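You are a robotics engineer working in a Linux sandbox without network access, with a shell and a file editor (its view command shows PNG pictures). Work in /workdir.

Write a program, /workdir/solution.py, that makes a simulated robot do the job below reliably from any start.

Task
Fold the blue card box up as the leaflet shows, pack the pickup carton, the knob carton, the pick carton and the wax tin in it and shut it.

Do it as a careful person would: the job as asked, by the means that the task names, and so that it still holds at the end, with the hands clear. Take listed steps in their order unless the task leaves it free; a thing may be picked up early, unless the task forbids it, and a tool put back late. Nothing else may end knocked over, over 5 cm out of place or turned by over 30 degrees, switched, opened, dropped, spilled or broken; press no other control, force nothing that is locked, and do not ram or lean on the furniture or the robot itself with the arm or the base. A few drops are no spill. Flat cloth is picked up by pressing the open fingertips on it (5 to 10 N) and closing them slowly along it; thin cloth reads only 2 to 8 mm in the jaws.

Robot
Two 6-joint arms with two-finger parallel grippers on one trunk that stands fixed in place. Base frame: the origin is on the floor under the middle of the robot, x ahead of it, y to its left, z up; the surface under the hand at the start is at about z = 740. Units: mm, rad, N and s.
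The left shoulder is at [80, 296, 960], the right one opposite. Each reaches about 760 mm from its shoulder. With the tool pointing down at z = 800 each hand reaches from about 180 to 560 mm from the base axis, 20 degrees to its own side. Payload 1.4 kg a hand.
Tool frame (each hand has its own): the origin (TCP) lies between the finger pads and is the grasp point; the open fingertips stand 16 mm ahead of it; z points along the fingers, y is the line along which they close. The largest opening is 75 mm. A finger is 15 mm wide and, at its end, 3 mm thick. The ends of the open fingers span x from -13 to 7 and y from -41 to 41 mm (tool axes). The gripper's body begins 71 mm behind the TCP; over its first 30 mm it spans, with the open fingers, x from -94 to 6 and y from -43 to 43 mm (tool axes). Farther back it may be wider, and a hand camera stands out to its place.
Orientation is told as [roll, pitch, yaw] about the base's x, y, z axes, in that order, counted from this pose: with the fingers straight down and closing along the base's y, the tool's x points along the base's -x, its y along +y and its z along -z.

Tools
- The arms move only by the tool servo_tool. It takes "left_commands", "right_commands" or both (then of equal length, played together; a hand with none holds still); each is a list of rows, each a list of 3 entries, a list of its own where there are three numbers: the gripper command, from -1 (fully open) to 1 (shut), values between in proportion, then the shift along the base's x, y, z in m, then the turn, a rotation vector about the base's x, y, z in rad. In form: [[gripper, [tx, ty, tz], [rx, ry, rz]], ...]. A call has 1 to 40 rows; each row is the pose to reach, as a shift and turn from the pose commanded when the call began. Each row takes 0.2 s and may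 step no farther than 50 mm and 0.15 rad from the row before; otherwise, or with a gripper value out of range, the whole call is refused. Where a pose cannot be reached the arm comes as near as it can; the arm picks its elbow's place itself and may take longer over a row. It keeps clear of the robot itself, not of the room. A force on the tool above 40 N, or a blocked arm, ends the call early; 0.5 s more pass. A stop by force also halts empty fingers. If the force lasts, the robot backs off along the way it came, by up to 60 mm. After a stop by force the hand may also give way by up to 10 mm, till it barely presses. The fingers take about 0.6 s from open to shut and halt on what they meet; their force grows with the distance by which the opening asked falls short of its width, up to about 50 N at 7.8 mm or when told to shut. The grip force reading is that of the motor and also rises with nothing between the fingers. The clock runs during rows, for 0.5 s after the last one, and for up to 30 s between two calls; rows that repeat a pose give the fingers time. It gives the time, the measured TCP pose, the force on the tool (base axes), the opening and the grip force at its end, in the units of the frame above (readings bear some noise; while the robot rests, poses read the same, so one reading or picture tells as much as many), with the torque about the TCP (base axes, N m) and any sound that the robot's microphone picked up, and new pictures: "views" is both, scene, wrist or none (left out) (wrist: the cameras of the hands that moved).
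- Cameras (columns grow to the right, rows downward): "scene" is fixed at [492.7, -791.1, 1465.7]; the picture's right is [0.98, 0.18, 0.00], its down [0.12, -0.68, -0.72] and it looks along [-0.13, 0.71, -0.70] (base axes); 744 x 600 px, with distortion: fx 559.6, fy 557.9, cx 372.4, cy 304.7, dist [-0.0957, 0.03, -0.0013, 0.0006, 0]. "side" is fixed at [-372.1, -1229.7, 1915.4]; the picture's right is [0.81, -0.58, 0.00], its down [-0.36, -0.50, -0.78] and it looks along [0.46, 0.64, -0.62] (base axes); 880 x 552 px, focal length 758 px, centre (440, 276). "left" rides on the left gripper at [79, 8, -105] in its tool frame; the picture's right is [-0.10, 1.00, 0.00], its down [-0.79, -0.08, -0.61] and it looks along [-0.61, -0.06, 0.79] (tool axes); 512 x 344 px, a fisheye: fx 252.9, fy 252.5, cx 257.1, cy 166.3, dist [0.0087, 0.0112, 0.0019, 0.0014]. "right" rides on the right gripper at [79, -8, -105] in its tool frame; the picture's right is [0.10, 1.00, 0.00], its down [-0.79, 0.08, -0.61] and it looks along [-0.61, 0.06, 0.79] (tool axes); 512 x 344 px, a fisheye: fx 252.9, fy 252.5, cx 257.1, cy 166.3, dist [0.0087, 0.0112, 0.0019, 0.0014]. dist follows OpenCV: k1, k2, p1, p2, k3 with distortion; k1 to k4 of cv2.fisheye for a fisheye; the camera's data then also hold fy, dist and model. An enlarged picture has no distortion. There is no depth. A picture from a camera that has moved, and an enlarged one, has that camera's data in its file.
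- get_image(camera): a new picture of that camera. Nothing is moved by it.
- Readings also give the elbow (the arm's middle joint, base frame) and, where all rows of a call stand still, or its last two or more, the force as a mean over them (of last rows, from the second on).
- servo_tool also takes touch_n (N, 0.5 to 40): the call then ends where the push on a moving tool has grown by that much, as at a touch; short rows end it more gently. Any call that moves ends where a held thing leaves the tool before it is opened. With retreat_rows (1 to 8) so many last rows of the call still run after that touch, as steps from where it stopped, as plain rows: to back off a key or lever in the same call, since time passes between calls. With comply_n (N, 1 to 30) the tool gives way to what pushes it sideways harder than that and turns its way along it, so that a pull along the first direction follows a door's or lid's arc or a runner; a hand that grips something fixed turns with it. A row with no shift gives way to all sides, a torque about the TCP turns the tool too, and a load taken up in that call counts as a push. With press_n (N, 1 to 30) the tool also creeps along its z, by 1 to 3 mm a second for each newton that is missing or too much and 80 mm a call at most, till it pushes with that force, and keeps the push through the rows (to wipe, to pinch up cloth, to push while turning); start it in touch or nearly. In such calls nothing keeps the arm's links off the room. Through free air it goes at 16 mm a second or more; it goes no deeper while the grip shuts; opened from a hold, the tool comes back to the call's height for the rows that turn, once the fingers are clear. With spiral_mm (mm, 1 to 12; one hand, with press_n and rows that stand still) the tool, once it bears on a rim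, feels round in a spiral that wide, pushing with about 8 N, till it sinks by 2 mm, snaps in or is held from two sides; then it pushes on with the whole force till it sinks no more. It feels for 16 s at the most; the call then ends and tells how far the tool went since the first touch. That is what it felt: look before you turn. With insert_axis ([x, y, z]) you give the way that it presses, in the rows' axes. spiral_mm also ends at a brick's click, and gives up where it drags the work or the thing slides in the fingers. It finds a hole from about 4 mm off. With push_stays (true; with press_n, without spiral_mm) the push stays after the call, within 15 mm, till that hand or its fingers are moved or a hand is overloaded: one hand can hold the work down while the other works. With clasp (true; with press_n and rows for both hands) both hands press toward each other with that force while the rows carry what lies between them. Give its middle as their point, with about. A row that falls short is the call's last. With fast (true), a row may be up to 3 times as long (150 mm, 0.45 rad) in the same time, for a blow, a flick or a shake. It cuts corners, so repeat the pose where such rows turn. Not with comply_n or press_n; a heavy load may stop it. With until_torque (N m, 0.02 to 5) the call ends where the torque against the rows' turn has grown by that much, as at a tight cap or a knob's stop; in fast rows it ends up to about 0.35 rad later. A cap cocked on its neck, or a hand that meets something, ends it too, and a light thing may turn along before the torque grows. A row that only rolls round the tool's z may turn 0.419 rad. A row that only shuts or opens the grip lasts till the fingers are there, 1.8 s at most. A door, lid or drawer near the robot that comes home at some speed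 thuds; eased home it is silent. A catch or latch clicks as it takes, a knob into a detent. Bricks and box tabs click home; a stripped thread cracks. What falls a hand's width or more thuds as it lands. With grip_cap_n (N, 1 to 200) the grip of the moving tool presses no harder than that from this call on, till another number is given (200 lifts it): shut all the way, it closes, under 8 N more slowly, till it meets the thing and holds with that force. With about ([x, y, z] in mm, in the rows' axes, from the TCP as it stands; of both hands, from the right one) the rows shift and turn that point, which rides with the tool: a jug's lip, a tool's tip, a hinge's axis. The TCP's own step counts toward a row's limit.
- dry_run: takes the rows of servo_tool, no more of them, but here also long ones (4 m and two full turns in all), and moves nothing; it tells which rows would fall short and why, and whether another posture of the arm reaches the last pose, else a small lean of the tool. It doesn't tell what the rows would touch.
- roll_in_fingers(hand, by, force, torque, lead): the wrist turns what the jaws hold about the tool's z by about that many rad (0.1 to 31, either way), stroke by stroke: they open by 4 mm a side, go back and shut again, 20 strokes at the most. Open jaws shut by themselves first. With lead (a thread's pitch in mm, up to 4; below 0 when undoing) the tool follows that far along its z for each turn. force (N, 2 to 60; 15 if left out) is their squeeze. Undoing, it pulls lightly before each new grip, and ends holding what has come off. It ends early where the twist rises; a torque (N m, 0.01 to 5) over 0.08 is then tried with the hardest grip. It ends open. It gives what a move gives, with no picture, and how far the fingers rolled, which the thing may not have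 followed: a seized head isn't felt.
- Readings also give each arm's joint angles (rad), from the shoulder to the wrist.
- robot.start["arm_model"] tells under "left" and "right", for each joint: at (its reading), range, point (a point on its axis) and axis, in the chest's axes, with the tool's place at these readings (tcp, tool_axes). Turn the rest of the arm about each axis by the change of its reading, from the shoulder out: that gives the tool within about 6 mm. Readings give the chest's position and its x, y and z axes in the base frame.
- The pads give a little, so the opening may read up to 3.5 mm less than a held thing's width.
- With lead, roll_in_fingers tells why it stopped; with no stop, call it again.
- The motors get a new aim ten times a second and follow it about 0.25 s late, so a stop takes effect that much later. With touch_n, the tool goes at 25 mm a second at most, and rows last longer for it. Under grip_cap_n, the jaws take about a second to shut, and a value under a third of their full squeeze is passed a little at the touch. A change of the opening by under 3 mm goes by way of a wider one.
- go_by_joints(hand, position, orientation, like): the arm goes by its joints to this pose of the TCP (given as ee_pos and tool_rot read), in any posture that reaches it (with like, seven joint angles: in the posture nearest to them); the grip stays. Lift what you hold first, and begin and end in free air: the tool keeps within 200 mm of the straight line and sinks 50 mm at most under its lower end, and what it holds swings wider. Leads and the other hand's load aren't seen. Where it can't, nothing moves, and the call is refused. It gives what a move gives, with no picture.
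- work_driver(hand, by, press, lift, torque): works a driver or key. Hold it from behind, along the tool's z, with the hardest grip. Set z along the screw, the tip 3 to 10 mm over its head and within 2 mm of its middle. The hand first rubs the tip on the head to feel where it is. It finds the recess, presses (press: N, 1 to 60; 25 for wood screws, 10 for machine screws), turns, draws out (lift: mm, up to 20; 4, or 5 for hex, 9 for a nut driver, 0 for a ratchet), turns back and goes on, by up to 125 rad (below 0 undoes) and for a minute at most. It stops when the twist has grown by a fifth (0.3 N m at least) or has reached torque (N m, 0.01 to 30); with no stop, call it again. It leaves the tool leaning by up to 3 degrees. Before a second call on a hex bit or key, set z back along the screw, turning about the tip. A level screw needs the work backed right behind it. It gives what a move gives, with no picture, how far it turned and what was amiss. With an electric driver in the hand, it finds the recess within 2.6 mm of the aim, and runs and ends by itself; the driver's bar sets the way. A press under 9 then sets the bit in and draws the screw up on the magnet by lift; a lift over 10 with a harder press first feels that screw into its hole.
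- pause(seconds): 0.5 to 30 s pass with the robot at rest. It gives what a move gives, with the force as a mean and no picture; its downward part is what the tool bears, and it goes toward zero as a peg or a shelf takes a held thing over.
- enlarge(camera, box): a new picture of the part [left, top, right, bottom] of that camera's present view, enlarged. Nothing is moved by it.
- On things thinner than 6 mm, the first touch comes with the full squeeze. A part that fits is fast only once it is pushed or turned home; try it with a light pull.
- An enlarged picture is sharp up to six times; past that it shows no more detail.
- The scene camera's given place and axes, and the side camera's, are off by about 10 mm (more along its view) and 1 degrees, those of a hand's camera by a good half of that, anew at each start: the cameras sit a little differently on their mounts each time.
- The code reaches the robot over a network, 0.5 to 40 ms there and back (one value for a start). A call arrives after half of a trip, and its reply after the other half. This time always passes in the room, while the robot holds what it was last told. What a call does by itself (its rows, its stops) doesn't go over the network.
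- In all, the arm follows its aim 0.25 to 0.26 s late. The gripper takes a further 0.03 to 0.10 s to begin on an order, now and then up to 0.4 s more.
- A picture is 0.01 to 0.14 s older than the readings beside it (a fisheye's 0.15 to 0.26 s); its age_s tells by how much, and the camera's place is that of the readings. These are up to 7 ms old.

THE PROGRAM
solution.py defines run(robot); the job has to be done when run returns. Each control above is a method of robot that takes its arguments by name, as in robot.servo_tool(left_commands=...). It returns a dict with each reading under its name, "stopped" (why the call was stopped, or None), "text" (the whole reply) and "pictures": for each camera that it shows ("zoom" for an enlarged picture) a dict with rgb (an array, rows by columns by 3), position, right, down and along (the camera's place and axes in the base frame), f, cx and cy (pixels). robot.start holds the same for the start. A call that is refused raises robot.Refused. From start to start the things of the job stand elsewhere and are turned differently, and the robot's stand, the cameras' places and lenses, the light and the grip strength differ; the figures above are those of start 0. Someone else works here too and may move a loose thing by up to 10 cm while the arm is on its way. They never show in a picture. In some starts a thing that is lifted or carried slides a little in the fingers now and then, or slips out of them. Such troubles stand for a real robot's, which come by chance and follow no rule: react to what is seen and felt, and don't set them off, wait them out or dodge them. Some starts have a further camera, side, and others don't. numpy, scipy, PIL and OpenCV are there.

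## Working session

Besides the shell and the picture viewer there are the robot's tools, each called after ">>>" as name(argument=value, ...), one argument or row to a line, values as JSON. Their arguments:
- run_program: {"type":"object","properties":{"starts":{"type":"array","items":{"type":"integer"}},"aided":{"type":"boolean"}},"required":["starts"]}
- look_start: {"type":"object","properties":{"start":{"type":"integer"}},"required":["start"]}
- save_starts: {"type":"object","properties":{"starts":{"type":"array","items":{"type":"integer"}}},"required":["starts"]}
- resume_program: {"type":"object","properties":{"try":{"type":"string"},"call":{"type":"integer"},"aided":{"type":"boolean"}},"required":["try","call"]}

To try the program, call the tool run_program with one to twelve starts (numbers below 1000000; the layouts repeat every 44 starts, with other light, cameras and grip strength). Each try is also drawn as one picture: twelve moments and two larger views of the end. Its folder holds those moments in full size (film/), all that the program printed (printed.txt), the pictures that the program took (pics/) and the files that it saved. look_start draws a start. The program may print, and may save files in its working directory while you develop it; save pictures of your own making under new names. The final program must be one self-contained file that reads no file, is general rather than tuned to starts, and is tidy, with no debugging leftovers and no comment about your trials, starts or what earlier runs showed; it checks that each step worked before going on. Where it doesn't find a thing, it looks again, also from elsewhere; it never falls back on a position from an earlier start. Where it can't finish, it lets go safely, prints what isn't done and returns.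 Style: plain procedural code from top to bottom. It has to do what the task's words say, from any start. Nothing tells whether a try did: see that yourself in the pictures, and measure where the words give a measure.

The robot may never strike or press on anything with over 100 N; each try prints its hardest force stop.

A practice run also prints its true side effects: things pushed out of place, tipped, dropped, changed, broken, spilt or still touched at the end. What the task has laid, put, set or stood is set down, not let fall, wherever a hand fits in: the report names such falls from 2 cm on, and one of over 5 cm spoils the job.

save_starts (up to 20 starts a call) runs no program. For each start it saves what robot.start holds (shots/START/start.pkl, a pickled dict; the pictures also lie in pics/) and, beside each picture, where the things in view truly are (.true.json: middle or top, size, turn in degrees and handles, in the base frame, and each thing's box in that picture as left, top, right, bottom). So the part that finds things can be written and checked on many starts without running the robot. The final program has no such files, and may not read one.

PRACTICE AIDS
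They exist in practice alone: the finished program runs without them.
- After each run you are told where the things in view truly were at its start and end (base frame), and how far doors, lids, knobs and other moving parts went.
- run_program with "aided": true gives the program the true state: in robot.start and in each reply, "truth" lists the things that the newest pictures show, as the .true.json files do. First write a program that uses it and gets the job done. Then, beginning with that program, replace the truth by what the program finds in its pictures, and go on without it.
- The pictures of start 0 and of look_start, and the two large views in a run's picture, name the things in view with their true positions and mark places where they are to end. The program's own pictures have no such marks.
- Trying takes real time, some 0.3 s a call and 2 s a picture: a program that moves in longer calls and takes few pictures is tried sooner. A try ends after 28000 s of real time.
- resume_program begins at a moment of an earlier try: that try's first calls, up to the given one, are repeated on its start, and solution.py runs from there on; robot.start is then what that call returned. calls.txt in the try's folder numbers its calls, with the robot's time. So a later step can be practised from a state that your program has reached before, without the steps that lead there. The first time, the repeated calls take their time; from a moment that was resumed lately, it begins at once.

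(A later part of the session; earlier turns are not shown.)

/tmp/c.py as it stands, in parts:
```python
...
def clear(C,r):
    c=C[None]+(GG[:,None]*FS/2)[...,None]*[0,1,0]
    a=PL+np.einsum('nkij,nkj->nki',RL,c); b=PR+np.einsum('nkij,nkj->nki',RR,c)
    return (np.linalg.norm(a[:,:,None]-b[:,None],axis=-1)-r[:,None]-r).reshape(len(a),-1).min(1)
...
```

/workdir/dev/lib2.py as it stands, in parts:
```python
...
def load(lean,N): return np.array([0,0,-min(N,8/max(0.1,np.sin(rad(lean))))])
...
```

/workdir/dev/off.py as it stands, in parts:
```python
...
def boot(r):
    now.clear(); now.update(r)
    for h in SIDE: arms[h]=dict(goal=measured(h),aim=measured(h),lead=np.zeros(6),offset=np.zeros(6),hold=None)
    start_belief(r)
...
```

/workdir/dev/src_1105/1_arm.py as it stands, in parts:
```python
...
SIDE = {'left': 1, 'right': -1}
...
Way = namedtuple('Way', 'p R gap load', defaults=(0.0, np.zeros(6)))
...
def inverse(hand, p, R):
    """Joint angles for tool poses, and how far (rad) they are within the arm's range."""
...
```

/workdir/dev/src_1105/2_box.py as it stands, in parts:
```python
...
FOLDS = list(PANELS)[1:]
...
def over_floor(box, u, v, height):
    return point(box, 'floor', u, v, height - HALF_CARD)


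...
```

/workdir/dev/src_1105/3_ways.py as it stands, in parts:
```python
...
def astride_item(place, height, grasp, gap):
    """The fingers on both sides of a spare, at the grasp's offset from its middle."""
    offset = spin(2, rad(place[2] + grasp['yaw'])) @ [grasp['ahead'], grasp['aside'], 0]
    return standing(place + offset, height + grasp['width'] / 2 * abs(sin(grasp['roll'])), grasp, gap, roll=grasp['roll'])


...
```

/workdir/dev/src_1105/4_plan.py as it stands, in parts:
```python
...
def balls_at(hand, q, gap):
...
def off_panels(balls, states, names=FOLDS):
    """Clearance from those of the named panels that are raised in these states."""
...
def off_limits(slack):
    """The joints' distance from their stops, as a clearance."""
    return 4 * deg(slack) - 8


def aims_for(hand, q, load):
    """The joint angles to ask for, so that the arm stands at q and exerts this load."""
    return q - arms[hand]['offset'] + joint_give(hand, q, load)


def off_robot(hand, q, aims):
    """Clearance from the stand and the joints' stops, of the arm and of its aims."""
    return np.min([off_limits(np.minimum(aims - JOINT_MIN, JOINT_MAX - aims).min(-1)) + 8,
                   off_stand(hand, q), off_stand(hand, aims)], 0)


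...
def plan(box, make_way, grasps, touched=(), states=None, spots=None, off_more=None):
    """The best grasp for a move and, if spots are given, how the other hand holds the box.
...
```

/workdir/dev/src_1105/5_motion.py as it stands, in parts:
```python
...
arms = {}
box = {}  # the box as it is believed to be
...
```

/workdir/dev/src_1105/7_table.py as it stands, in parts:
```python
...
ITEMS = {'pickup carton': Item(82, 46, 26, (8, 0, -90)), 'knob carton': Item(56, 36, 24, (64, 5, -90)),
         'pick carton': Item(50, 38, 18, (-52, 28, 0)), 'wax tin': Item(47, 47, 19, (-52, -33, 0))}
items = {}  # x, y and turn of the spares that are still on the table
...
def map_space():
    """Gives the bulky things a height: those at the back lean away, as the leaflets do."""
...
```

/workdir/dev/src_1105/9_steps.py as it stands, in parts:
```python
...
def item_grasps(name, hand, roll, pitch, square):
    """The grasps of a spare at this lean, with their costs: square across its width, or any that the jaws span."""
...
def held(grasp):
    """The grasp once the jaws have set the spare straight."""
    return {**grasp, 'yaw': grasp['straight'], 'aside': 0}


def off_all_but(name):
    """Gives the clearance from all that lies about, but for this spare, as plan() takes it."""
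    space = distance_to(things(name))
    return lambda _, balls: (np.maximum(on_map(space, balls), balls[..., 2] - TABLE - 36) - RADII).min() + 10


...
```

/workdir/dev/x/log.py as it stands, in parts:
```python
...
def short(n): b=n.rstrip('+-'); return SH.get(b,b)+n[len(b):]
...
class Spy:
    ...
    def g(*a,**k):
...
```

```bash
cd /workdir/dev; cat src/4_plan*; grep -n "ITEMS = " -A8 src/*; grep -n "def astride_item" -A14 src/*
```

```text
# ---------------------------------------------------------------- clearances

# Balls that cover an arm: link, centre in its axes, radius, and the finger that it rides on.
ARM_BALLS = [(0, 0, 0, z, 42, 0) for z in (160, 212, 264)]
ARM_BALLS += [(1, 60, 0, 60, 34, 0), (1, 131, 0, 55, 36, 0), (1, 190, 0, 60, 28, 0), (2, 4, 13, -2, 41, 0),
             (2, 1, -17, -1, 38, 0), (2, 71, 0, -79, 36, 0), (2, 67, 0, -48, 33, 0), (3, -10, 0, 2, 35, 0),
             (3, 0, 0, -26, 31, 0), (4, -44, 0, -110, 30, 0), (4, 86, 0, -124, 15, 0), (4, 41, 0, -116, 7, 0)]
ARM_BALLS += [(4, x, y, -80, 11, 0) for x in (-5, -45, -85) for y in (-35, 35)]
FINGER_BALLS = [(4, x, f * r, TIP[2] - d, r, f) for f in (-1, 1)
                for d, r, back in ((12, 3, 23), (28, 4.5, 37), (46, 6.5, 52), (62, 9, 72), (77, 12, 93))
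                for x in np.linspace(7 - r, r - back, 3)]
BALLS = np.array(ARM_BALLS + FINGER_BALLS, float)
RADII = BALLS[:, 4]
BODY = len(ARM_BALLS)
PLATE = np.array([[-200, -500, 800], [160, 500, 860]])  # what the arms stand on
AMPLE = 22.0  # more clearance than this is no better

CELL = 4.0  # of the table's map
MAP_CORNER = np.array([60.0, -780.0])
# The x of the table's near edge, and the distance to bulky things on a grid of double cells over the map.
room = {'near': 0.0, 'space': np.full((1, 1, 1), 99.0)}


def balls_at(hand, q, gap):
    parts = links(hand, q)
    centres = []
    for link in range(5):
        origin, R = parts[link]
        own = BALLS[BALLS[:, 0] == link]
        local = own[:, 1:4] + np.multiply.outer(np.multiply.outer(gap, own[:, 5]), [0, 0.5, 0])
        centres.append(origin[..., None, :] + local @ np.swapaxes(R, -1, -2))
    return np.concatenate(centres, -2)


def off_bulky(points):
    cells = np.moveaxis(points - np.r_[MAP_CORNER, TABLE], -1, 0) / (2 * CELL)
    return ndimage.map_coordinates(room['space'], cells, order=1, mode='nearest')


def off_room(balls):
    """Clearance from the table and the bulky things on it, to which the fingers may go nearer."""
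    space = off_bulky(balls) - RADII
    return np.minimum(np.minimum(space, balls[..., 2] - TABLE - RADII)[..., :BODY].min(-1), space[..., BODY:].min(-1) + 4)


def off_stand(hand, q):
    """Clearance from the robot's own stand, which it keeps as if the fingers were open."""
    balls = balls_at(hand, q, np.full(q.shape[:-1], 75))
    plate = norm(np.maximum(np.maximum(PLATE[0] - balls, balls - PLATE[1]), 0), axis=-1) - 6
    foot = np.hypot(np.hypot(balls[..., 0] - 60, np.abs(balls[..., 1]) - 300), np.maximum(balls[..., 2] - 970, 0)) - 68
    return (np.minimum(plate, foot) - RADII).min(-1) - caution['margin']


def off_panels(balls, states, names=FOLDS):
    """Clearance from those of the named panels that are raised in these states."""
    least = np.full(balls.shape[:-2], 99.0)
    for state, name in product(states, names):
        if outline(state, name)[:, 2].max() > TABLE + 8:
            R, t = frame(state, name)
            beyond = (balls - t) @ (R @ BOUNDS[name][0].T) - BOUNDS[name][1]
            gaps = np.hypot(np.maximum(beyond[..., :-2].max(-1), 0), beyond[..., -1] + HALF_CARD) - RADII
            least = np.minimum(least, gaps.min(-1) - HALF_CARD)
    return least


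def off_arm(balls, others):
    """Clearance from the other arm in all of the given poses."""
    others = others.reshape(-1, len(BALLS), 3)
    flat = others.reshape(-1, 3)
    squares = (balls * balls).sum(-1)[..., None] + (flat * flat).sum(-1) - 2 * balls @ flat.T
    return ((np.sqrt(np.maximum(squares, 0)) - np.tile(RADII, len(others))).min(-1) - RADII).min(-1) - 4 - caution['margin']


def off_limits(slack):
    """The joints' distance from their stops, as a clearance."""
    return 4 * deg(slack) - 8


def aims_for(hand, q, load):
    """The joint angles to ask for, so that the arm stands at q and exerts this load."""
    return q - arms[hand]['offset'] + joint_give(hand, q, load)


def off_robot(hand, q, aims):
    """Clearance from the stand and the joints' stops, of the arm and of its aims."""
    return np.min([off_limits(np.minimum(aims - JOINT_MIN, JOINT_MAX - aims).min(-1)) + 8,
                   off_stand(hand, q), off_stand(hand, aims)], 0)


def sweep(hand, way):
    """The arm's balls along a way, and its least clearance from the room and the robot itself."""
    q, slack = inverse(hand, np.array([w.p for w in way]), np.array([w.R for w in way]))
    balls = balls_at(hand, q, np.array([w.gap for w in way]))
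    least = min(off_limits(slack).min(), off_room(balls).min())
    if least > -20:
        least = min(least, off_robot(hand, q, aims_for(hand, q, np.array([w.load for w in way]))).min())
    return balls, least


def claimed(hand, way):
    """The balls of the arm along a way, and of its aims where it pushes: the other arm must keep off both."""
    q = np.array([joints_at(hand, w) for w in way])
    loads, gaps = np.array([w.load for w in way]), np.array([w.gap for w in way])
    pushing = norm(loads[:, :3], axis=1) > 3
    return balls_at(hand, np.vstack([q, aims_for(hand, q, loads)[pushing]]), np.r_[gaps, gaps[pushing]])


# ---------------------------------------------------------------- choosing hands and grasps

HOLD_POSES = [(lean, from_rotvec(rad(lean) * np.array([cos(toward), sin(toward), 0])) @ spin(2, rad(yaw)) @ DOWNWARD)
              for lean, toward in [(0, 0)] + list(product((15, 28, 40), range(0, 360, 30)))
              for yaw in range(-180, 180, 30)]
# Places to hold the box down: u, v and a cost.
ON_FLOOR = [(u, v, abs(u) / 30) for u in (-60, -30, 0, 30, 60) for v in (-50, -20, 15, 50)]
ON_FRONT = [(u, 110, 9) for u in (-60, -20, 20, 60)]
ON_LID = [(u, v, abs(u) / 30) for u in (-60, -30, 0, 30, 60) for v in (-155, -185, -220)]

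Plan = namedtuple('Plan', 'score hand grasp balls hold')
NO_PLAN = Plan(-99, None, None, None, None)


def options(**choices):
    """All grasps that these choices give, the earlier choices being the preferred ones."""
    return [(1.5 * sum(rank for rank, _ in picks), {key: value for key, (_, value) in zip(choices, picks)})
            for picks in product(*map(enumerate, choices.values()))]


def plan_hold(hand, states, spots, others):
    """The best way for this hand to press the box down, clear of the folding and the other arm."""
    spots = [s for s in spots if over_floor(states[0], s[0], s[1], 0)[0] > room['near'] + 25]
    if not spots:
        return -99, None
    tips = np.array([over_floor(states[0], u, v, 2 * HALF_CARD) for u, v, _ in spots])
    spot, pose = np.divmod(np.arange(len(spots) * len(HOLD_POSES)), len(HOLD_POSES))
    R = np.array([R for _, R in HOLD_POSES])[pose]
    cost = (np.array([lean for lean, _ in HOLD_POSES])[pose] / 12) ** 2 + np.array(spots)[spot, 2]
    q, slack = inverse(hand, tips[spot] - R @ TIP, R)
    usable = np.flatnonzero(off_limits(slack) > 0)
    best = (-99, None)
    for chunk in np.array_split(usable[np.argsort(cost[usable])], 1 + len(usable) // 150):
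        if not len(chunk) or best[0] > AMPLE - cost[chunk[0]]:
            break
        balls = balls_at(hand, q[chunk], np.zeros(len(chunk)))
        aims = aims_for(hand, q[chunk], np.r_[-15 * UP, 0, 0, 0])
        least = np.min([off_limits(slack[chunk]), off_room(balls), off_robot(hand, q[chunk], aims), 1.5 * off_panels(balls, states)], 0)
        for pose in (q[chunk], aims):
            fair = least > max(best[0], -15)
            if fair.any():
                least[fair] = np.minimum(least[fair], off_arm(balls_at(hand, pose[fair], np.zeros(fair.sum())), others) + 4 * (pose is aims))
        score = np.minimum(least, AMPLE) - cost[chunk] * np.clip(least / AMPLE, 0, 0.9)
        k = chunk[score.argmax()]
        if score.max() > best[0]:
            best = (score.max(), (spots[spot[k]][:2], R[k]))
    return best


def plan(box, make_way, grasps, touched=(), states=None, spots=None, off_more=None):
    """The best grasp for a move and, if spots are given, how the other hand holds the box.

    off_more gives a further clearance from the grasp and the arm's balls.
    """
    still = [name for name in FOLDS if name not in carried_by(touched)]
    rated = []
    for cost, grasp in grasps:
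        balls, least = sweep(grasp['hand'], make_way(grasp))
        if least > -20:
            least = min(least, 1.5 * off_panels(balls, [box], still).min() + 6)
            if off_more:
                least = min(least, off_more(grasp, balls))
        score = min(least, AMPLE) - cost * np.clip(least / AMPLE, 0, 0.9)
        rated.append((score, grasp))
    best = NO_PLAN
    for score, grasp in sorted(rated, key=lambda option: -option[0])[:10]:
        if best is not NO_PLAN and (score <= best.score or best.score > 12):
            break
        balls, hold = claimed(grasp['hand'], make_way(grasp)), None
        if spots is not None:
            held, hold = plan_hold(OTHER[grasp['hand']], states, spots, balls)
            score = min(score, held)
        if best is NO_PLAN or score > best.score:
            best = Plan(score, grasp['hand'], grasp, balls, hold)
    return best


def plan_lift(box, name):
    def on_table(grasp, _=None):
        return lift_way(box, name, grasp)[1].p[0] - room['near'] - 8 - 36 * (name in ('side-', 'wing-'))
    reach = {'wing': 12, 'inner': 18}.get(name.rstrip('+-'), 35)  # the inner wall has tabs farther out
    grasps = options(hand=('right', 'left'), flip=(1, -1), along=(0, -reach, reach), pitch=(3, -3))
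    grasps = [option for option in grasps if on_table(option[1]) > -4]
    return plan(box, lambda grasp: lift_way(box, name, grasp), grasps, [name], off_more=on_table)


def fold_way(box, name, grasp, over):
    return (ear_way if 'ear' in name else push_way)(box, name, grasp, over)


def plan_fold(box, name, over):
    if 'ear' in name:
        grasps = options(hand=('left', 'right'), yaw=(0, 180), lean=(20, 35), pitch=(0, -15, 15, -30, 30))
    else:
        reach = 15 if name.startswith('wing') else 45
        grasps = options(hand=('right', 'left'), flip=(1, -1), along=(0, -reach, reach), pitch=(0, -12, 12, -22, 22))
    if 'lid' in lineage(name):
        spots = ON_LID
    else:
        spots = ON_FLOOR + (ON_FRONT if name.startswith('side') and box['inner'] < 5 else [])

    def key_poses(grasp):
        before, swing, overbend, after = fold_way(box, name, grasp, over)
        return before + swing[3::3] + overbend + after[-1:]
    states = [{**box, name: angle} for angle in np.linspace(box[name], over, 5)]
    return plan(box, key_poses, grasps, [name], states, spots)


def plan_roll(box):
    def key_poses(grasp):
        way = reroll_way(box, grasp) if is_rolled(box) else roll_way(box, grasp)[::2]
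        return way + [astride_front(box, grasp, 19, 31, 12), astride_front(box, grasp, 70, 38)]
    states = [state for state, _ in roll_states(box)[::2]]
    return plan(box, key_poses, options(hand=('left',), pitch=(0, -6, 6)), ['front', 'side+', 'side-'], states,
                [spot for spot in ON_FLOOR if abs(spot[0]) < 40 and spot[1] < 0])


def plan_seat(box, mark):
    grasps = options(hand=('left', 'right'), yaw=(90, -90, 55, -55, 125, -125), pitch=(0, -12, 12, -24))
    return plan(box, lambda grasp: seat_way(box, mark, grasp)[::3], grasps, ['side' + mark])


def plan_press(box, u):
    grasps = options(hand=('left', 'right'), yaw=(35, -35, 0, 70, -70), pitch=(0, -8, 8))
    return plan(box, lambda grasp: press_way(box, u, grasp)[:5:2], grasps, FOLDS)


def standing_walls(box):
    return [name for name in ('front', 'side-', 'side+') if 70 < box[name] < 105]


def drag_point(box):
    return np.r_[point(box, 'floor', 0, -60)[:2], 0]


def plan_move(box, goal):
    """How to move the box: by a wall, or, while none stands, by pressing on it."""
    walls = standing_walls(box)
    if not walls:
        grasps = options(hand=('right', 'left'), yaw=(0, 30, -30, 60, -60), pitch=(0, -12, -24))
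        return plan(box, lambda grasp: drag_way(drag_point(box), drag_point(goal), grasp), grasps)
    grasps = options(hand=('right', 'left'), wall=walls, flip=(1, -1), along=(0, -40, 40), pitch=(0, -15, 15, -28, 28))

    def key_poses(grasp):
        return [pinch_wall(state, grasp['wall'], grasp, height, 36) for state in (box, goal) for height in (25, 80)]
    if box['back'] > 25:
        grasps = sorted(grasps, key=lambda option: -min(12, off_panels(
            sweep(option[1]['hand'], key_poses(option[1])[:2])[0], [box], carried_by(['back'])).min()))[:60]
    return plan(box, key_poses, grasps, FOLDS)


src/7_table.py:5:ITEMS = {'pickup carton': Item(82, 46, 26, (8, 0, -90)), 'knob carton': Item(56, 36, 24, (64, 5, -90)),
src/7_table.py-6-         'pick carton': Item(50, 38, 18, (-52, 28, 0)), 'wax tin': Item(47, 47, 19, (-52, -33, 0))}
src/7_table.py-7-items = {}  # x, y and turn of the spares that are still on the table
src/7_table.py-8-
src/7_table.py-9-MAP = np.stack(np.meshgrid(MAP_CORNER[0] + CELL * np.arange(200), MAP_CORNER[1] + CELL * np.arange(350)), -1)
src/7_table.py-10-
src/7_table.py-11-
src/7_table.py-12-def item_outline(name, place):
src/7_table.py-13-    item = ITEMS[name]
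src/3_ways.py:201:def astride_item(place, height, grasp, gap):
src/3_ways.py-202-    """The fingers on both sides of a spare, at the grasp's offset from its middle."""
src/3_ways.py-203-    offset = spin(2, rad(place[2] + grasp['yaw'])) @ [grasp['ahead'], grasp['aside'], 0]
src/3_ways.py-204-    return standing(place + offset, height + grasp['width'] / 2 * abs(sin(grasp['roll'])), grasp, gap, roll=grasp['roll'])
src/3_ways.py-205-
src/3_ways.py-206-
src/3_ways.py-207-def drag_way(start, end, grasp):
src/3_ways.py-208-    """The open fingertips press on the flat card and slide it over the table."""
src/3_ways.py-209-    down = -10 * UP
src/3_ways.py-210-    pull = down + np.r_[3.6 * (end - start)[:2] / norm((end - start)[:2]), 0]
src/3_ways.py-211-    return [standing(place, height, grasp, 60, force) for place, height, force in (
src/3_ways.py-212-        (start, 58, 0 * UP), (start, 10, 0 * UP), (start, -4, 0 * UP), (start, -2, down), (start, -2, pull),
src/3_ways.py-213-        (end, -2, pull), (end, -2, down), (end, 3, 0 * UP), (end, 58, 0 * UP))]
src/3_ways.py-214-
src/3_ways.py-215-
```

```bash
cd /workdir/dev; cat off.py; cat > t21.py <<'E'
exec(open('off.py').read())
boot(pickle.load(open('/workdir/shots/0/start.pkl','rb')))
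r=sys.argv[1]
S=pickle.load(open(f'/workdir/runs/{r}/state7.pkl','rb')); items.clear()
print(S.keys())
for a,b in ((belief,'belief'),(box,'box'),(items,'items'),(room,'room')): a.update(S[b])
if 'arms' in S: arms.update(S['arms'])
map_space()
print({k:round(v) for k,v in box.items()}); print(items)
for n in ('pickup carton','knob carton','pick carton'): items.pop(n)
name='wax tin'
u,v,turn=ITEMS[name].slot
def slot(flip): return np.r_[over_floor(box, u, v, 0)[:2], box['turn'] + turn + flip]
for place in (items[name].copy(),np.array([308,180,0.]),np.array([308,180,40.])):
  items[name]=place
  off_things=off_all_but(name)
  def rate(place, grasps, gap):
    return plan(box, lambda grasp: [astride_item(place, height, grasp, gap(grasp)) for height in (4, 85)], grasps, off_more=off_things)
  for pitch in (0,-12,-21,12,-28):
    take=rate(place,item_grasps(name,'left',0,pitch,True),open_for)
    print(place,pitch,'take',round(take.score),take.grasp and take.grasp['yaw'],'put',[round(rate(slot(f),[(0,held(take.grasp))],lambda g:min(75,g['width']+8)).score) for f in (0,180)])
E
python3 t21.py 106_start27
```

```text
"""offline helpers: loads the sources into this namespace"""
import glob,time,sys,pickle,json,os
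exec(''.join(open(f).read() for f in sorted(glob.glob('/workdir/dev/src/[0-9]_*.py'))))
np.set_printoptions(precision=1,suppress=True,linewidth=170)
def boot(r):
    now.clear(); now.update(r)
    for h in SIDE: arms[h]=dict(goal=measured(h),aim=measured(h),lead=np.zeros(6),offset=np.zeros(6),hold=None)
    start_belief(r)
def truth_of(s):
    T={}
    for f in glob.glob(f'/workdir/shots/{s}/pics/*.true.json'):
        for t in json.load(open(f))['things']: T[t['name']]=t
    return T
def overlay(shot,mean=None,k=1.5,g=0.7):
    mean=belief['mean'] if mean is None else mean
    im=(255*(np.clip(shot.rgb,0,255)/255)**g).astype(np.uint8); im[shot.seen==0]//=2
    im=cv2.resize(im,None,fx=k,fy=k,interpolation=cv2.INTER_CUBIC)
    e=edges_in_view(shot,mean); there=agreement(shot,mean)[2]
    for p,t in zip(e.pixels,there): cv2.circle(im,tuple(np.round((p+.5)*k-.5).astype(int).tolist()),1,(0,255,0) if t else (255,0,0),-1)
    return im
def montage(ims,cols,path='/tmp/m.png'):
    ims=list(ims)
    while len(ims)%cols: ims.append(ims[0]*0)
    cv2.imwrite(path,np.vstack([np.hstack(ims[i:i+cols]) for i in range(0,len(ims),cols)])[...,::-1])
def rundir(r): return glob.glob(f'/workdir/runs/{r}*')[0] if not os.path.isdir(f'/workdir/runs/{r}') else f'/workdir/runs/{r}'
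def load_shot(r,k):
    d=rundir(r); S=pickle.load(open(f'{d}/shot{k:03d}.pkl','rb'))
    if lenses.get('_r')!=d: lenses.update(pickle.load(open(f'{d}/lenses.pkl','rb'))); lenses['_r']=d
    belief.update({a:b.copy() for a,b in S['belief'].items()}); box.update(state_of(belief['mean'])); room.update(S['room'])
    s=Shot(*S['shot']); s=s._replace(others=np.vstack([s.others[:1]]*3+[s.others]+[s.others[-1:]]*(len(BALLS)-3-len(s.others))) if len(s.others)<len(BALLS) else s.others); lenses[s.hand].pop('wood',None)
    if S['wood'] is not None: lenses[s.hand]['wood']=S['wood']
    for h in SIDE: arms[h]=dict(goal=Way(np.zeros(3),np.eye(3),0,S['load']),offset=np.zeros(6),hold=None)
    return coloured_shot(s._replace(rgb=s.rgb.astype(np.float32))),S
def label(im,t):
    cv2.putText(im,t,(4,14),0,0.5,(255,255,0),1); return im
def show(pairs,cols=3,k=1.0,again=False):
    ims=[]
    for r,n in pairs:
        s,S=load_shot(r,n)
        if again: ok=study(s); m=belief['mean']
        else: m=S['after']
        ims.append(label(overlay(s,m,k),f'{r[-7:]} #{n}'))
    montage(ims,cols)
exec(open('/workdir/dev/x/log.py').read().split("def say")[0].split('TRACE=[]')[1])
def T_of(r):
    T={}
    for t in r.get('truth',[]):
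        n=t['name']
        if n=='blue card box': T.update(x=t['centre'][0],y=t['centre'][1],turn=wrapped(t['yaw']+180))
        elif 'now' in t and 'blue' in n: T[AB[n[14:]]]=t['now']
        elif n in ITEMS: T[n]=np.r_[t['centre'],t['yaw']]
    return T
_TR={}
def trace(r):
    if r not in _TR: _TR[r]={t['n']:t for t in pickle.load(open(rundir(r)+'/trace.pkl','rb'))}
    return _TR[r]
def at_call(r,n):
    t=trace(r)[n]; now.clear(); now.update(t['r']); box.update(t['box'])
    for h in SIDE: arms[h]={a:Way(*b) if a in('goal','aim') else b for a,b in t['arms'][h].items()}
    return t
def calls(r,a,b,hand=None,name=None,keys=()):
    for n in range(a,b+1):
        if n not in trace(r): continue
        t=at_call(r,n); T=T_of(now); hs=[h for h in SIDE if h+'_commands' in t['k']] or ([hand] if hand else [])
        for h in hs:
            if hand and h!=hand: continue
            o,ax=hinge(box,name) if name else frame(box)[::-1]
            def loc(w): return (w.p+w.R@TIP-o)@ax
            g,m=goal(h),true_pose(h)
            print(n,h[0],t['k'].get(h+'_commands',t['name']),'goal',loc(g),f'g{g.gap:.0f}','load',g.load[:3]@ax,'err',loc(m)-loc(g),'rot',deg(to_rotvec(m.R@g.R.T))@ax,f"gap {m.gap:.1f} ff {now[h+'_finger_force']:.1f} F",np.array(now[h+'_wrist_force'])@ax,*[f'{short(k)}={T[k]:.0f}' for k in keys if k in T],(now.get('stopped') or '')[:40])
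dict_keys(['k', 'n', 'shots', 'belief', 'arms', 'box', 'items', 'room', 'locked', 'wood', 'lots'])
{'x': 367, 'y': -68, 'turn': 8, 'front': 88, 'top': 90, 'inner': 90, 'back': 14, 'lid': 1, 'flap': 58, 'side+': 90, 'front ear+': 90, 'back ear+': 87, 'wing+': 93, 'side-': 90, 'front ear-': 90, 'back ear-': 102, 'wing-': 94}
{'pickup carton': array([588.6,  87.5, 145.5]), 'knob carton': array([391.6, 174.5, 105. ]), 'pick carton': array([382.2, 267.1, 106. ]), 'wax tin': array([304.1, 189.4,  27.8])}
[304.1 189.4  27.8] 0 take 22 310 put [-3, -1]
[304.1 189.4  27.8] -12 take 22 290 put [-1, -1]
[304.1 189.4  27.8] -21 take 22 290 put [-2, -15]
[304.1 189.4  27.8] 12 take 22 320 put [-42, -3]
[304.1 189.4  27.8] -28 take 22 280 put [-12, -40]
[308. 180.   0.] 0 take 22 0 put [-2, 0]
[308. 180.   0.] -12 take 22 330 put [-1, -1]
[308. 180.   0.] -21 take 22 320 put [-2, -15]
[308. 180.   0.] 12 take 22 0 put [-42, -3]
[308. 180.   0.] -28 take 22 50 put [-12, -40]
[308. 180.  40.] 0 take 22 320 put [-2, 0]
[308. 180.  40.] -12 take 22 290 put [-1, -1]
[308. 180.  40.] -21 take 22 280 put [-2, -15]
[308. 180.  40.] 12 take 22 320 put [-42, -3]
[308. 180.  40.] -28 take 22 10 put [-12, -40]
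```

```bash
cd /workdir/dev; cat > t22.py <<'E'
exec(open('off.py').read())
boot(pickle.load(open('/workdir/shots/0/start.pkl','rb')))
for r in sys.argv[1:]:
  S=pickle.load(open(f'/workdir/runs/{r}/state7.pkl','rb')); items.clear()
  for a,b in ((belief,'belief'),(box,'box'),(items,'items'),(room,'room')): a.update(S[b])
  for h in SIDE: arms[h]={a:Way(*b) if a in('goal','aim') else b for a,b in S['arms'][h].items()}
  map_space()
  print(r,{k:round(v) for k,v in box.items()})
  for name in ITEMS:
   u,v,turn=ITEMS[name].slot
   def slot(flip): return np.r_[over_floor(box, u, v, 0)[:2], box['turn'] + turn + flip]
   print(' ',name)
   for pitch in (0,-12,-21):
    out=[]
    for flip in ((0,180) if name!='wax tin' else (0,180,15,-15,195,165,90,-90)):
      g=[g for _,g in item_grasps(name,'left',0,pitch,True)][0]; g=held(g)
      way=[astride_item(slot(flip), height, g, g['width']+8) for height in (4, 85)]
      q, slack = inverse('left', np.array([w.p for w in way]), np.array([w.R for w in way]))
      balls = balls_at('left', q, np.array([w.gap for w in way]))
      pn={n:1.5*off_panels(balls,[box],[n]).min()+6 for n in FOLDS}; w=min(pn,key=pn.get)
      rb=off_robot('left', q, aims_for('left', q, np.array([w.load for w in way]))).min()
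      out.append(f"{flip}:L{off_limits(slack).min():.0f} R{rb:.0f} {short(w)}{pn[w]:.0f}")
    print('    ',pitch,' | '.join(out))
E
python3 t22.py 106_start27 106_start26 106_start24 104_start20
```

```text
106_start27 {'x': 367, 'y': -68, 'turn': 8, 'front': 88, 'top': 90, 'inner': 90, 'back': 14, 'lid': 1, 'flap': 58, 'side+': 90, 'front ear+': 90, 'back ear+': 87, 'wing+': 93, 'side-': 90, 'front ear-': 90, 'back ear-': 102, 'wing-': 94}
  pickup carton
     0 0:L-28 R29 BE+33 | 180:L-115 R-105 IW23
     -12 0:L43 R60 BE-54 | 180:L-127 R-117 IW50
     -21 0:L93 R57 BE-68 | 180:L-139 R-129 IW67
  knob carton
     0 0:L-74 R32 S+18 | 180:L-92 R-82 S+7
     -12 0:L-4 R63 S+7 | 180:L-105 R-95 S+7
     -21 0:L46 R60 S+7 | 180:L-118 R-108 S+26
  pick carton
     0 0:L81 R38 IW20 | 180:L11 R17 S-7
     -12 0:L116 R7 IW21 | 180:L-9 R-3 IW21
     -21 0:L139 R-10 IW19 | 180:L-27 R-21 IW19
  wax tin
     0 0:L-1 R45 BE--2 | 180:L23 R29 BE--0 | 15:L14 R50 BE--0 | -15:L-15 R37 BE--1 | 195:L35 R43 BE--5 | 165:L-39 R-33 S--4 | 90:L-150 R-140 S-16 | -90:L-32 R30 BE--4
     -12 0:L34 R14 BE--0 | 180:L5 R11 BE--0 | 15:L28 R22 BE--5 | -15:L38 R15 BE-1 | 195:L21 R58 BE--1 | 165:L-56 R-50 BE--2 | 90:L-159 R-150 S-17 | -90:L44 R60 BE-12
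     -21 0:L57 R-2 BE-1 | 180:L-15 R-6 BE-2 | 15:L35 R6 BE--5 | -15:L76 R-1 BE-1 | 195:L6 R36 BE--1 | 165:L-71 R-65 BE--2 | 90:L-168 R-158 S-12 | -90:L99 R57 S-15
106_start26 {'x': 369, 'y': -68, 'turn': 10, 'front': 88, 'top': 90, 'inner': 90, 'back': 15, 'lid': 0, 'flap': 57, 'side+': 90, 'front ear+': 90, 'back ear+': 88, 'wing+': 99, 'side-': 91, 'front ear-': 90, 'back ear-': 97, 'wing-': 97}
  pickup carton
     0 0:L-30 R38 BE+33 | 180:L-122 R-115 IW23
     -12 0:L43 R60 BE+59 | 180:L-134 R-127 IW49
     -21 0:L94 R57 IW72 | 180:L-145 R-138 IW65
  knob carton
     0 0:L-74 R40 S+18 | 180:L-98 R-91 S+7
     -12 0:L-2 R63 S+7 | 180:L-111 R-104 S+7
     -21 0:L49 R60 S+7 | 180:L-123 R-116 S+26
  pick carton
     0 0:L80 R39 IW20 | 180:L19 R28 S-6
     -12 0:L113 R10 IW21 | 180:L-2 R7 S-20
     -21 0:L135 R-6 IW19 | 180:L-20 R-11 IW19
  wax tin
     0 0:L-4 R47 BE-4 | 180:L29 R38 BE-5 | 15:L12 R53 BE-4 | -15:L-18 R42 BE-4 | 195:L29 R47 BE--6 | 165:L-33 R-24 S--5 | 90:L-156 R-149 S-15 | -90:L-37 R38 BE--1
     -12 0:L29 R18 BE-5 | 180:L11 R20 BE-5 | 15:L23 R27 BE-0 | -15:L34 R18 BE-3 | 195:L17 R62 BE-4 | 165:L-50 R-41 BE-3 | 90:L-166 R-159 S-15 | -90:L41 R60 BE-14
     -21 0:L51 R2 BE-6 | 180:L-17 R3 BE-9 | 15:L29 R12 BE--1 | -15:L70 R2 BE-3 | 195:L5 R45 BE-5 | 165:L-65 R-56 BE-4 | 90:L-174 R-167 S-9 | -90:L96 R57 S-14
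106_start24 {'x': 370, 'y': -63, 'turn': 8, 'front': 88, 'top': 90, 'inner': 90, 'back': 14, 'lid': 1, 'flap': 56, 'side+': 91, 'front ear+': 90, 'back ear+': 86, 'wing+': 94, 'side-': 91, 'front ear-': 90, 'back ear-': 97, 'wing-': 94}
  pickup carton
     0 0:L-23 R40 BE+34 | 180:L-111 R-104 WT23
     -12 0:L47 R60 BE-61 | 180:L-124 R-117 WT49
     -21 0:L96 R57 WT72 | 180:L-136 R-129 WT69
  knob carton
     0 0:L-70 R43 S+16 | 180:L-88 R-81 S+6
     -12 0:L-1 R63 S+6 | 180:L-102 R-95 S+6
     -21 0:L48 R60 S+6 | 180:L-115 R-107 S+24
  pick carton
     0 0:L84 R48 WT20 | 180:L8 R17 S-6
     -12 0:L120 R17 WT21 | 180:L-13 R-4 S-20
     -21 0:L144 R-1 WT19 | 180:L-30 R-22 WT19
  wax tin
     0 0:L3 R56 BE-4 | 180:L20 R29 BE-5 | 15:L19 R62 BE-4 | -15:L-10 R54 BE-4 | 195:L41 R51 BE--6 | 165:L-42 R-34 S--5 | 90:L-146 R-139 S-15 | -90:L-26 R40 BE--2
     -12 0:L39 R25 BE-5 | 180:L2 R10 BE-5 | 15:L33 R34 BE-0 | -15:L44 R25 BE-3 | 195:L25 R61 BE-4 | 165:L-59 R-50 BE-2 | 90:L-156 R-149 S-16 | -90:L49 R60 BE-14
     -21 0:L63 R8 BE-6 | 180:L-15 R-6 BE-9 | 15:L41 R17 BE--1 | -15:L82 R7 BE-3 | 195:L11 R49 BE-5 | 165:L-74 R-66 BE-3 | 90:L-166 R-159 S-13 | -90:L103 R57 S-14
104_start20 {'x': 368, 'y': -63, 'turn': 8, 'front': 88, 'top': 90, 'inner': 90, 'back': 15, 'lid': -1, 'flap': 56, 'side+': 90, 'front ear+': 90, 'back ear+': 89, 'wing+': 93, 'side-': 90, 'front ear-': 90, 'back ear-': 97, 'wing-': 95}
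  pickup carton
     0 0:L-22 R36 BE+33 | 180:L-113 R-122 WT23
     -12 0:L48 R60 BE+59 | 180:L-126 R-135 WT50
     -21 0:L98 R57 WT72 | 180:L-138 R-146 WT69
  knob carton
     0 0:L-68 R38 S+16 | 180:L-90 R-99 S+7
     -12 0:L1 R63 S+7 | 180:L-104 R-112 S+7
     -21 0:L51 R60 S+7 | 180:L-116 R-125 S+24
  pick carton
     0 0:L86 R46 IW20 | 180:L10 R35 S-7
     -12 0:L121 R16 WT21 | 180:L-10 R14 IW21
     -21 0:L144 R0 IW19 | 180:L-28 R-4 IW19
  wax tin
     0 0:L5 R54 BE-3 | 180:L22 R47 BE-4 | 15:L20 R60 BE-3 | -15:L-9 R51 BE-3 | 195:L41 R54 BE--6 | 165:L-40 R-16 S--4 | 90:L-149 R-157 S-16 | -90:L-26 R36 BE--2
     -12 0:L40 R25 BE-4 | 180:L4 R28 BE-4 | 15:L34 R33 BE--1 | -15:L44 R25 BE-4 | 195:L27 R61 BE-3 | 165:L-57 R-32 BE-1 | 90:L-158 R-167 S-16 | -90:L50 R60 BE-14
     -21 0:L63 R9 BE-5 | 180:L-13 R8 BE-8 | 15:L42 R18 BE--2 | -15:L82 R9 BE-1 | 195:L12 R47 BE-4 | 165:L-72 R-48 BE-3 | 90:L-168 R-176 S-14 | -90:L104 R57 S-15
```

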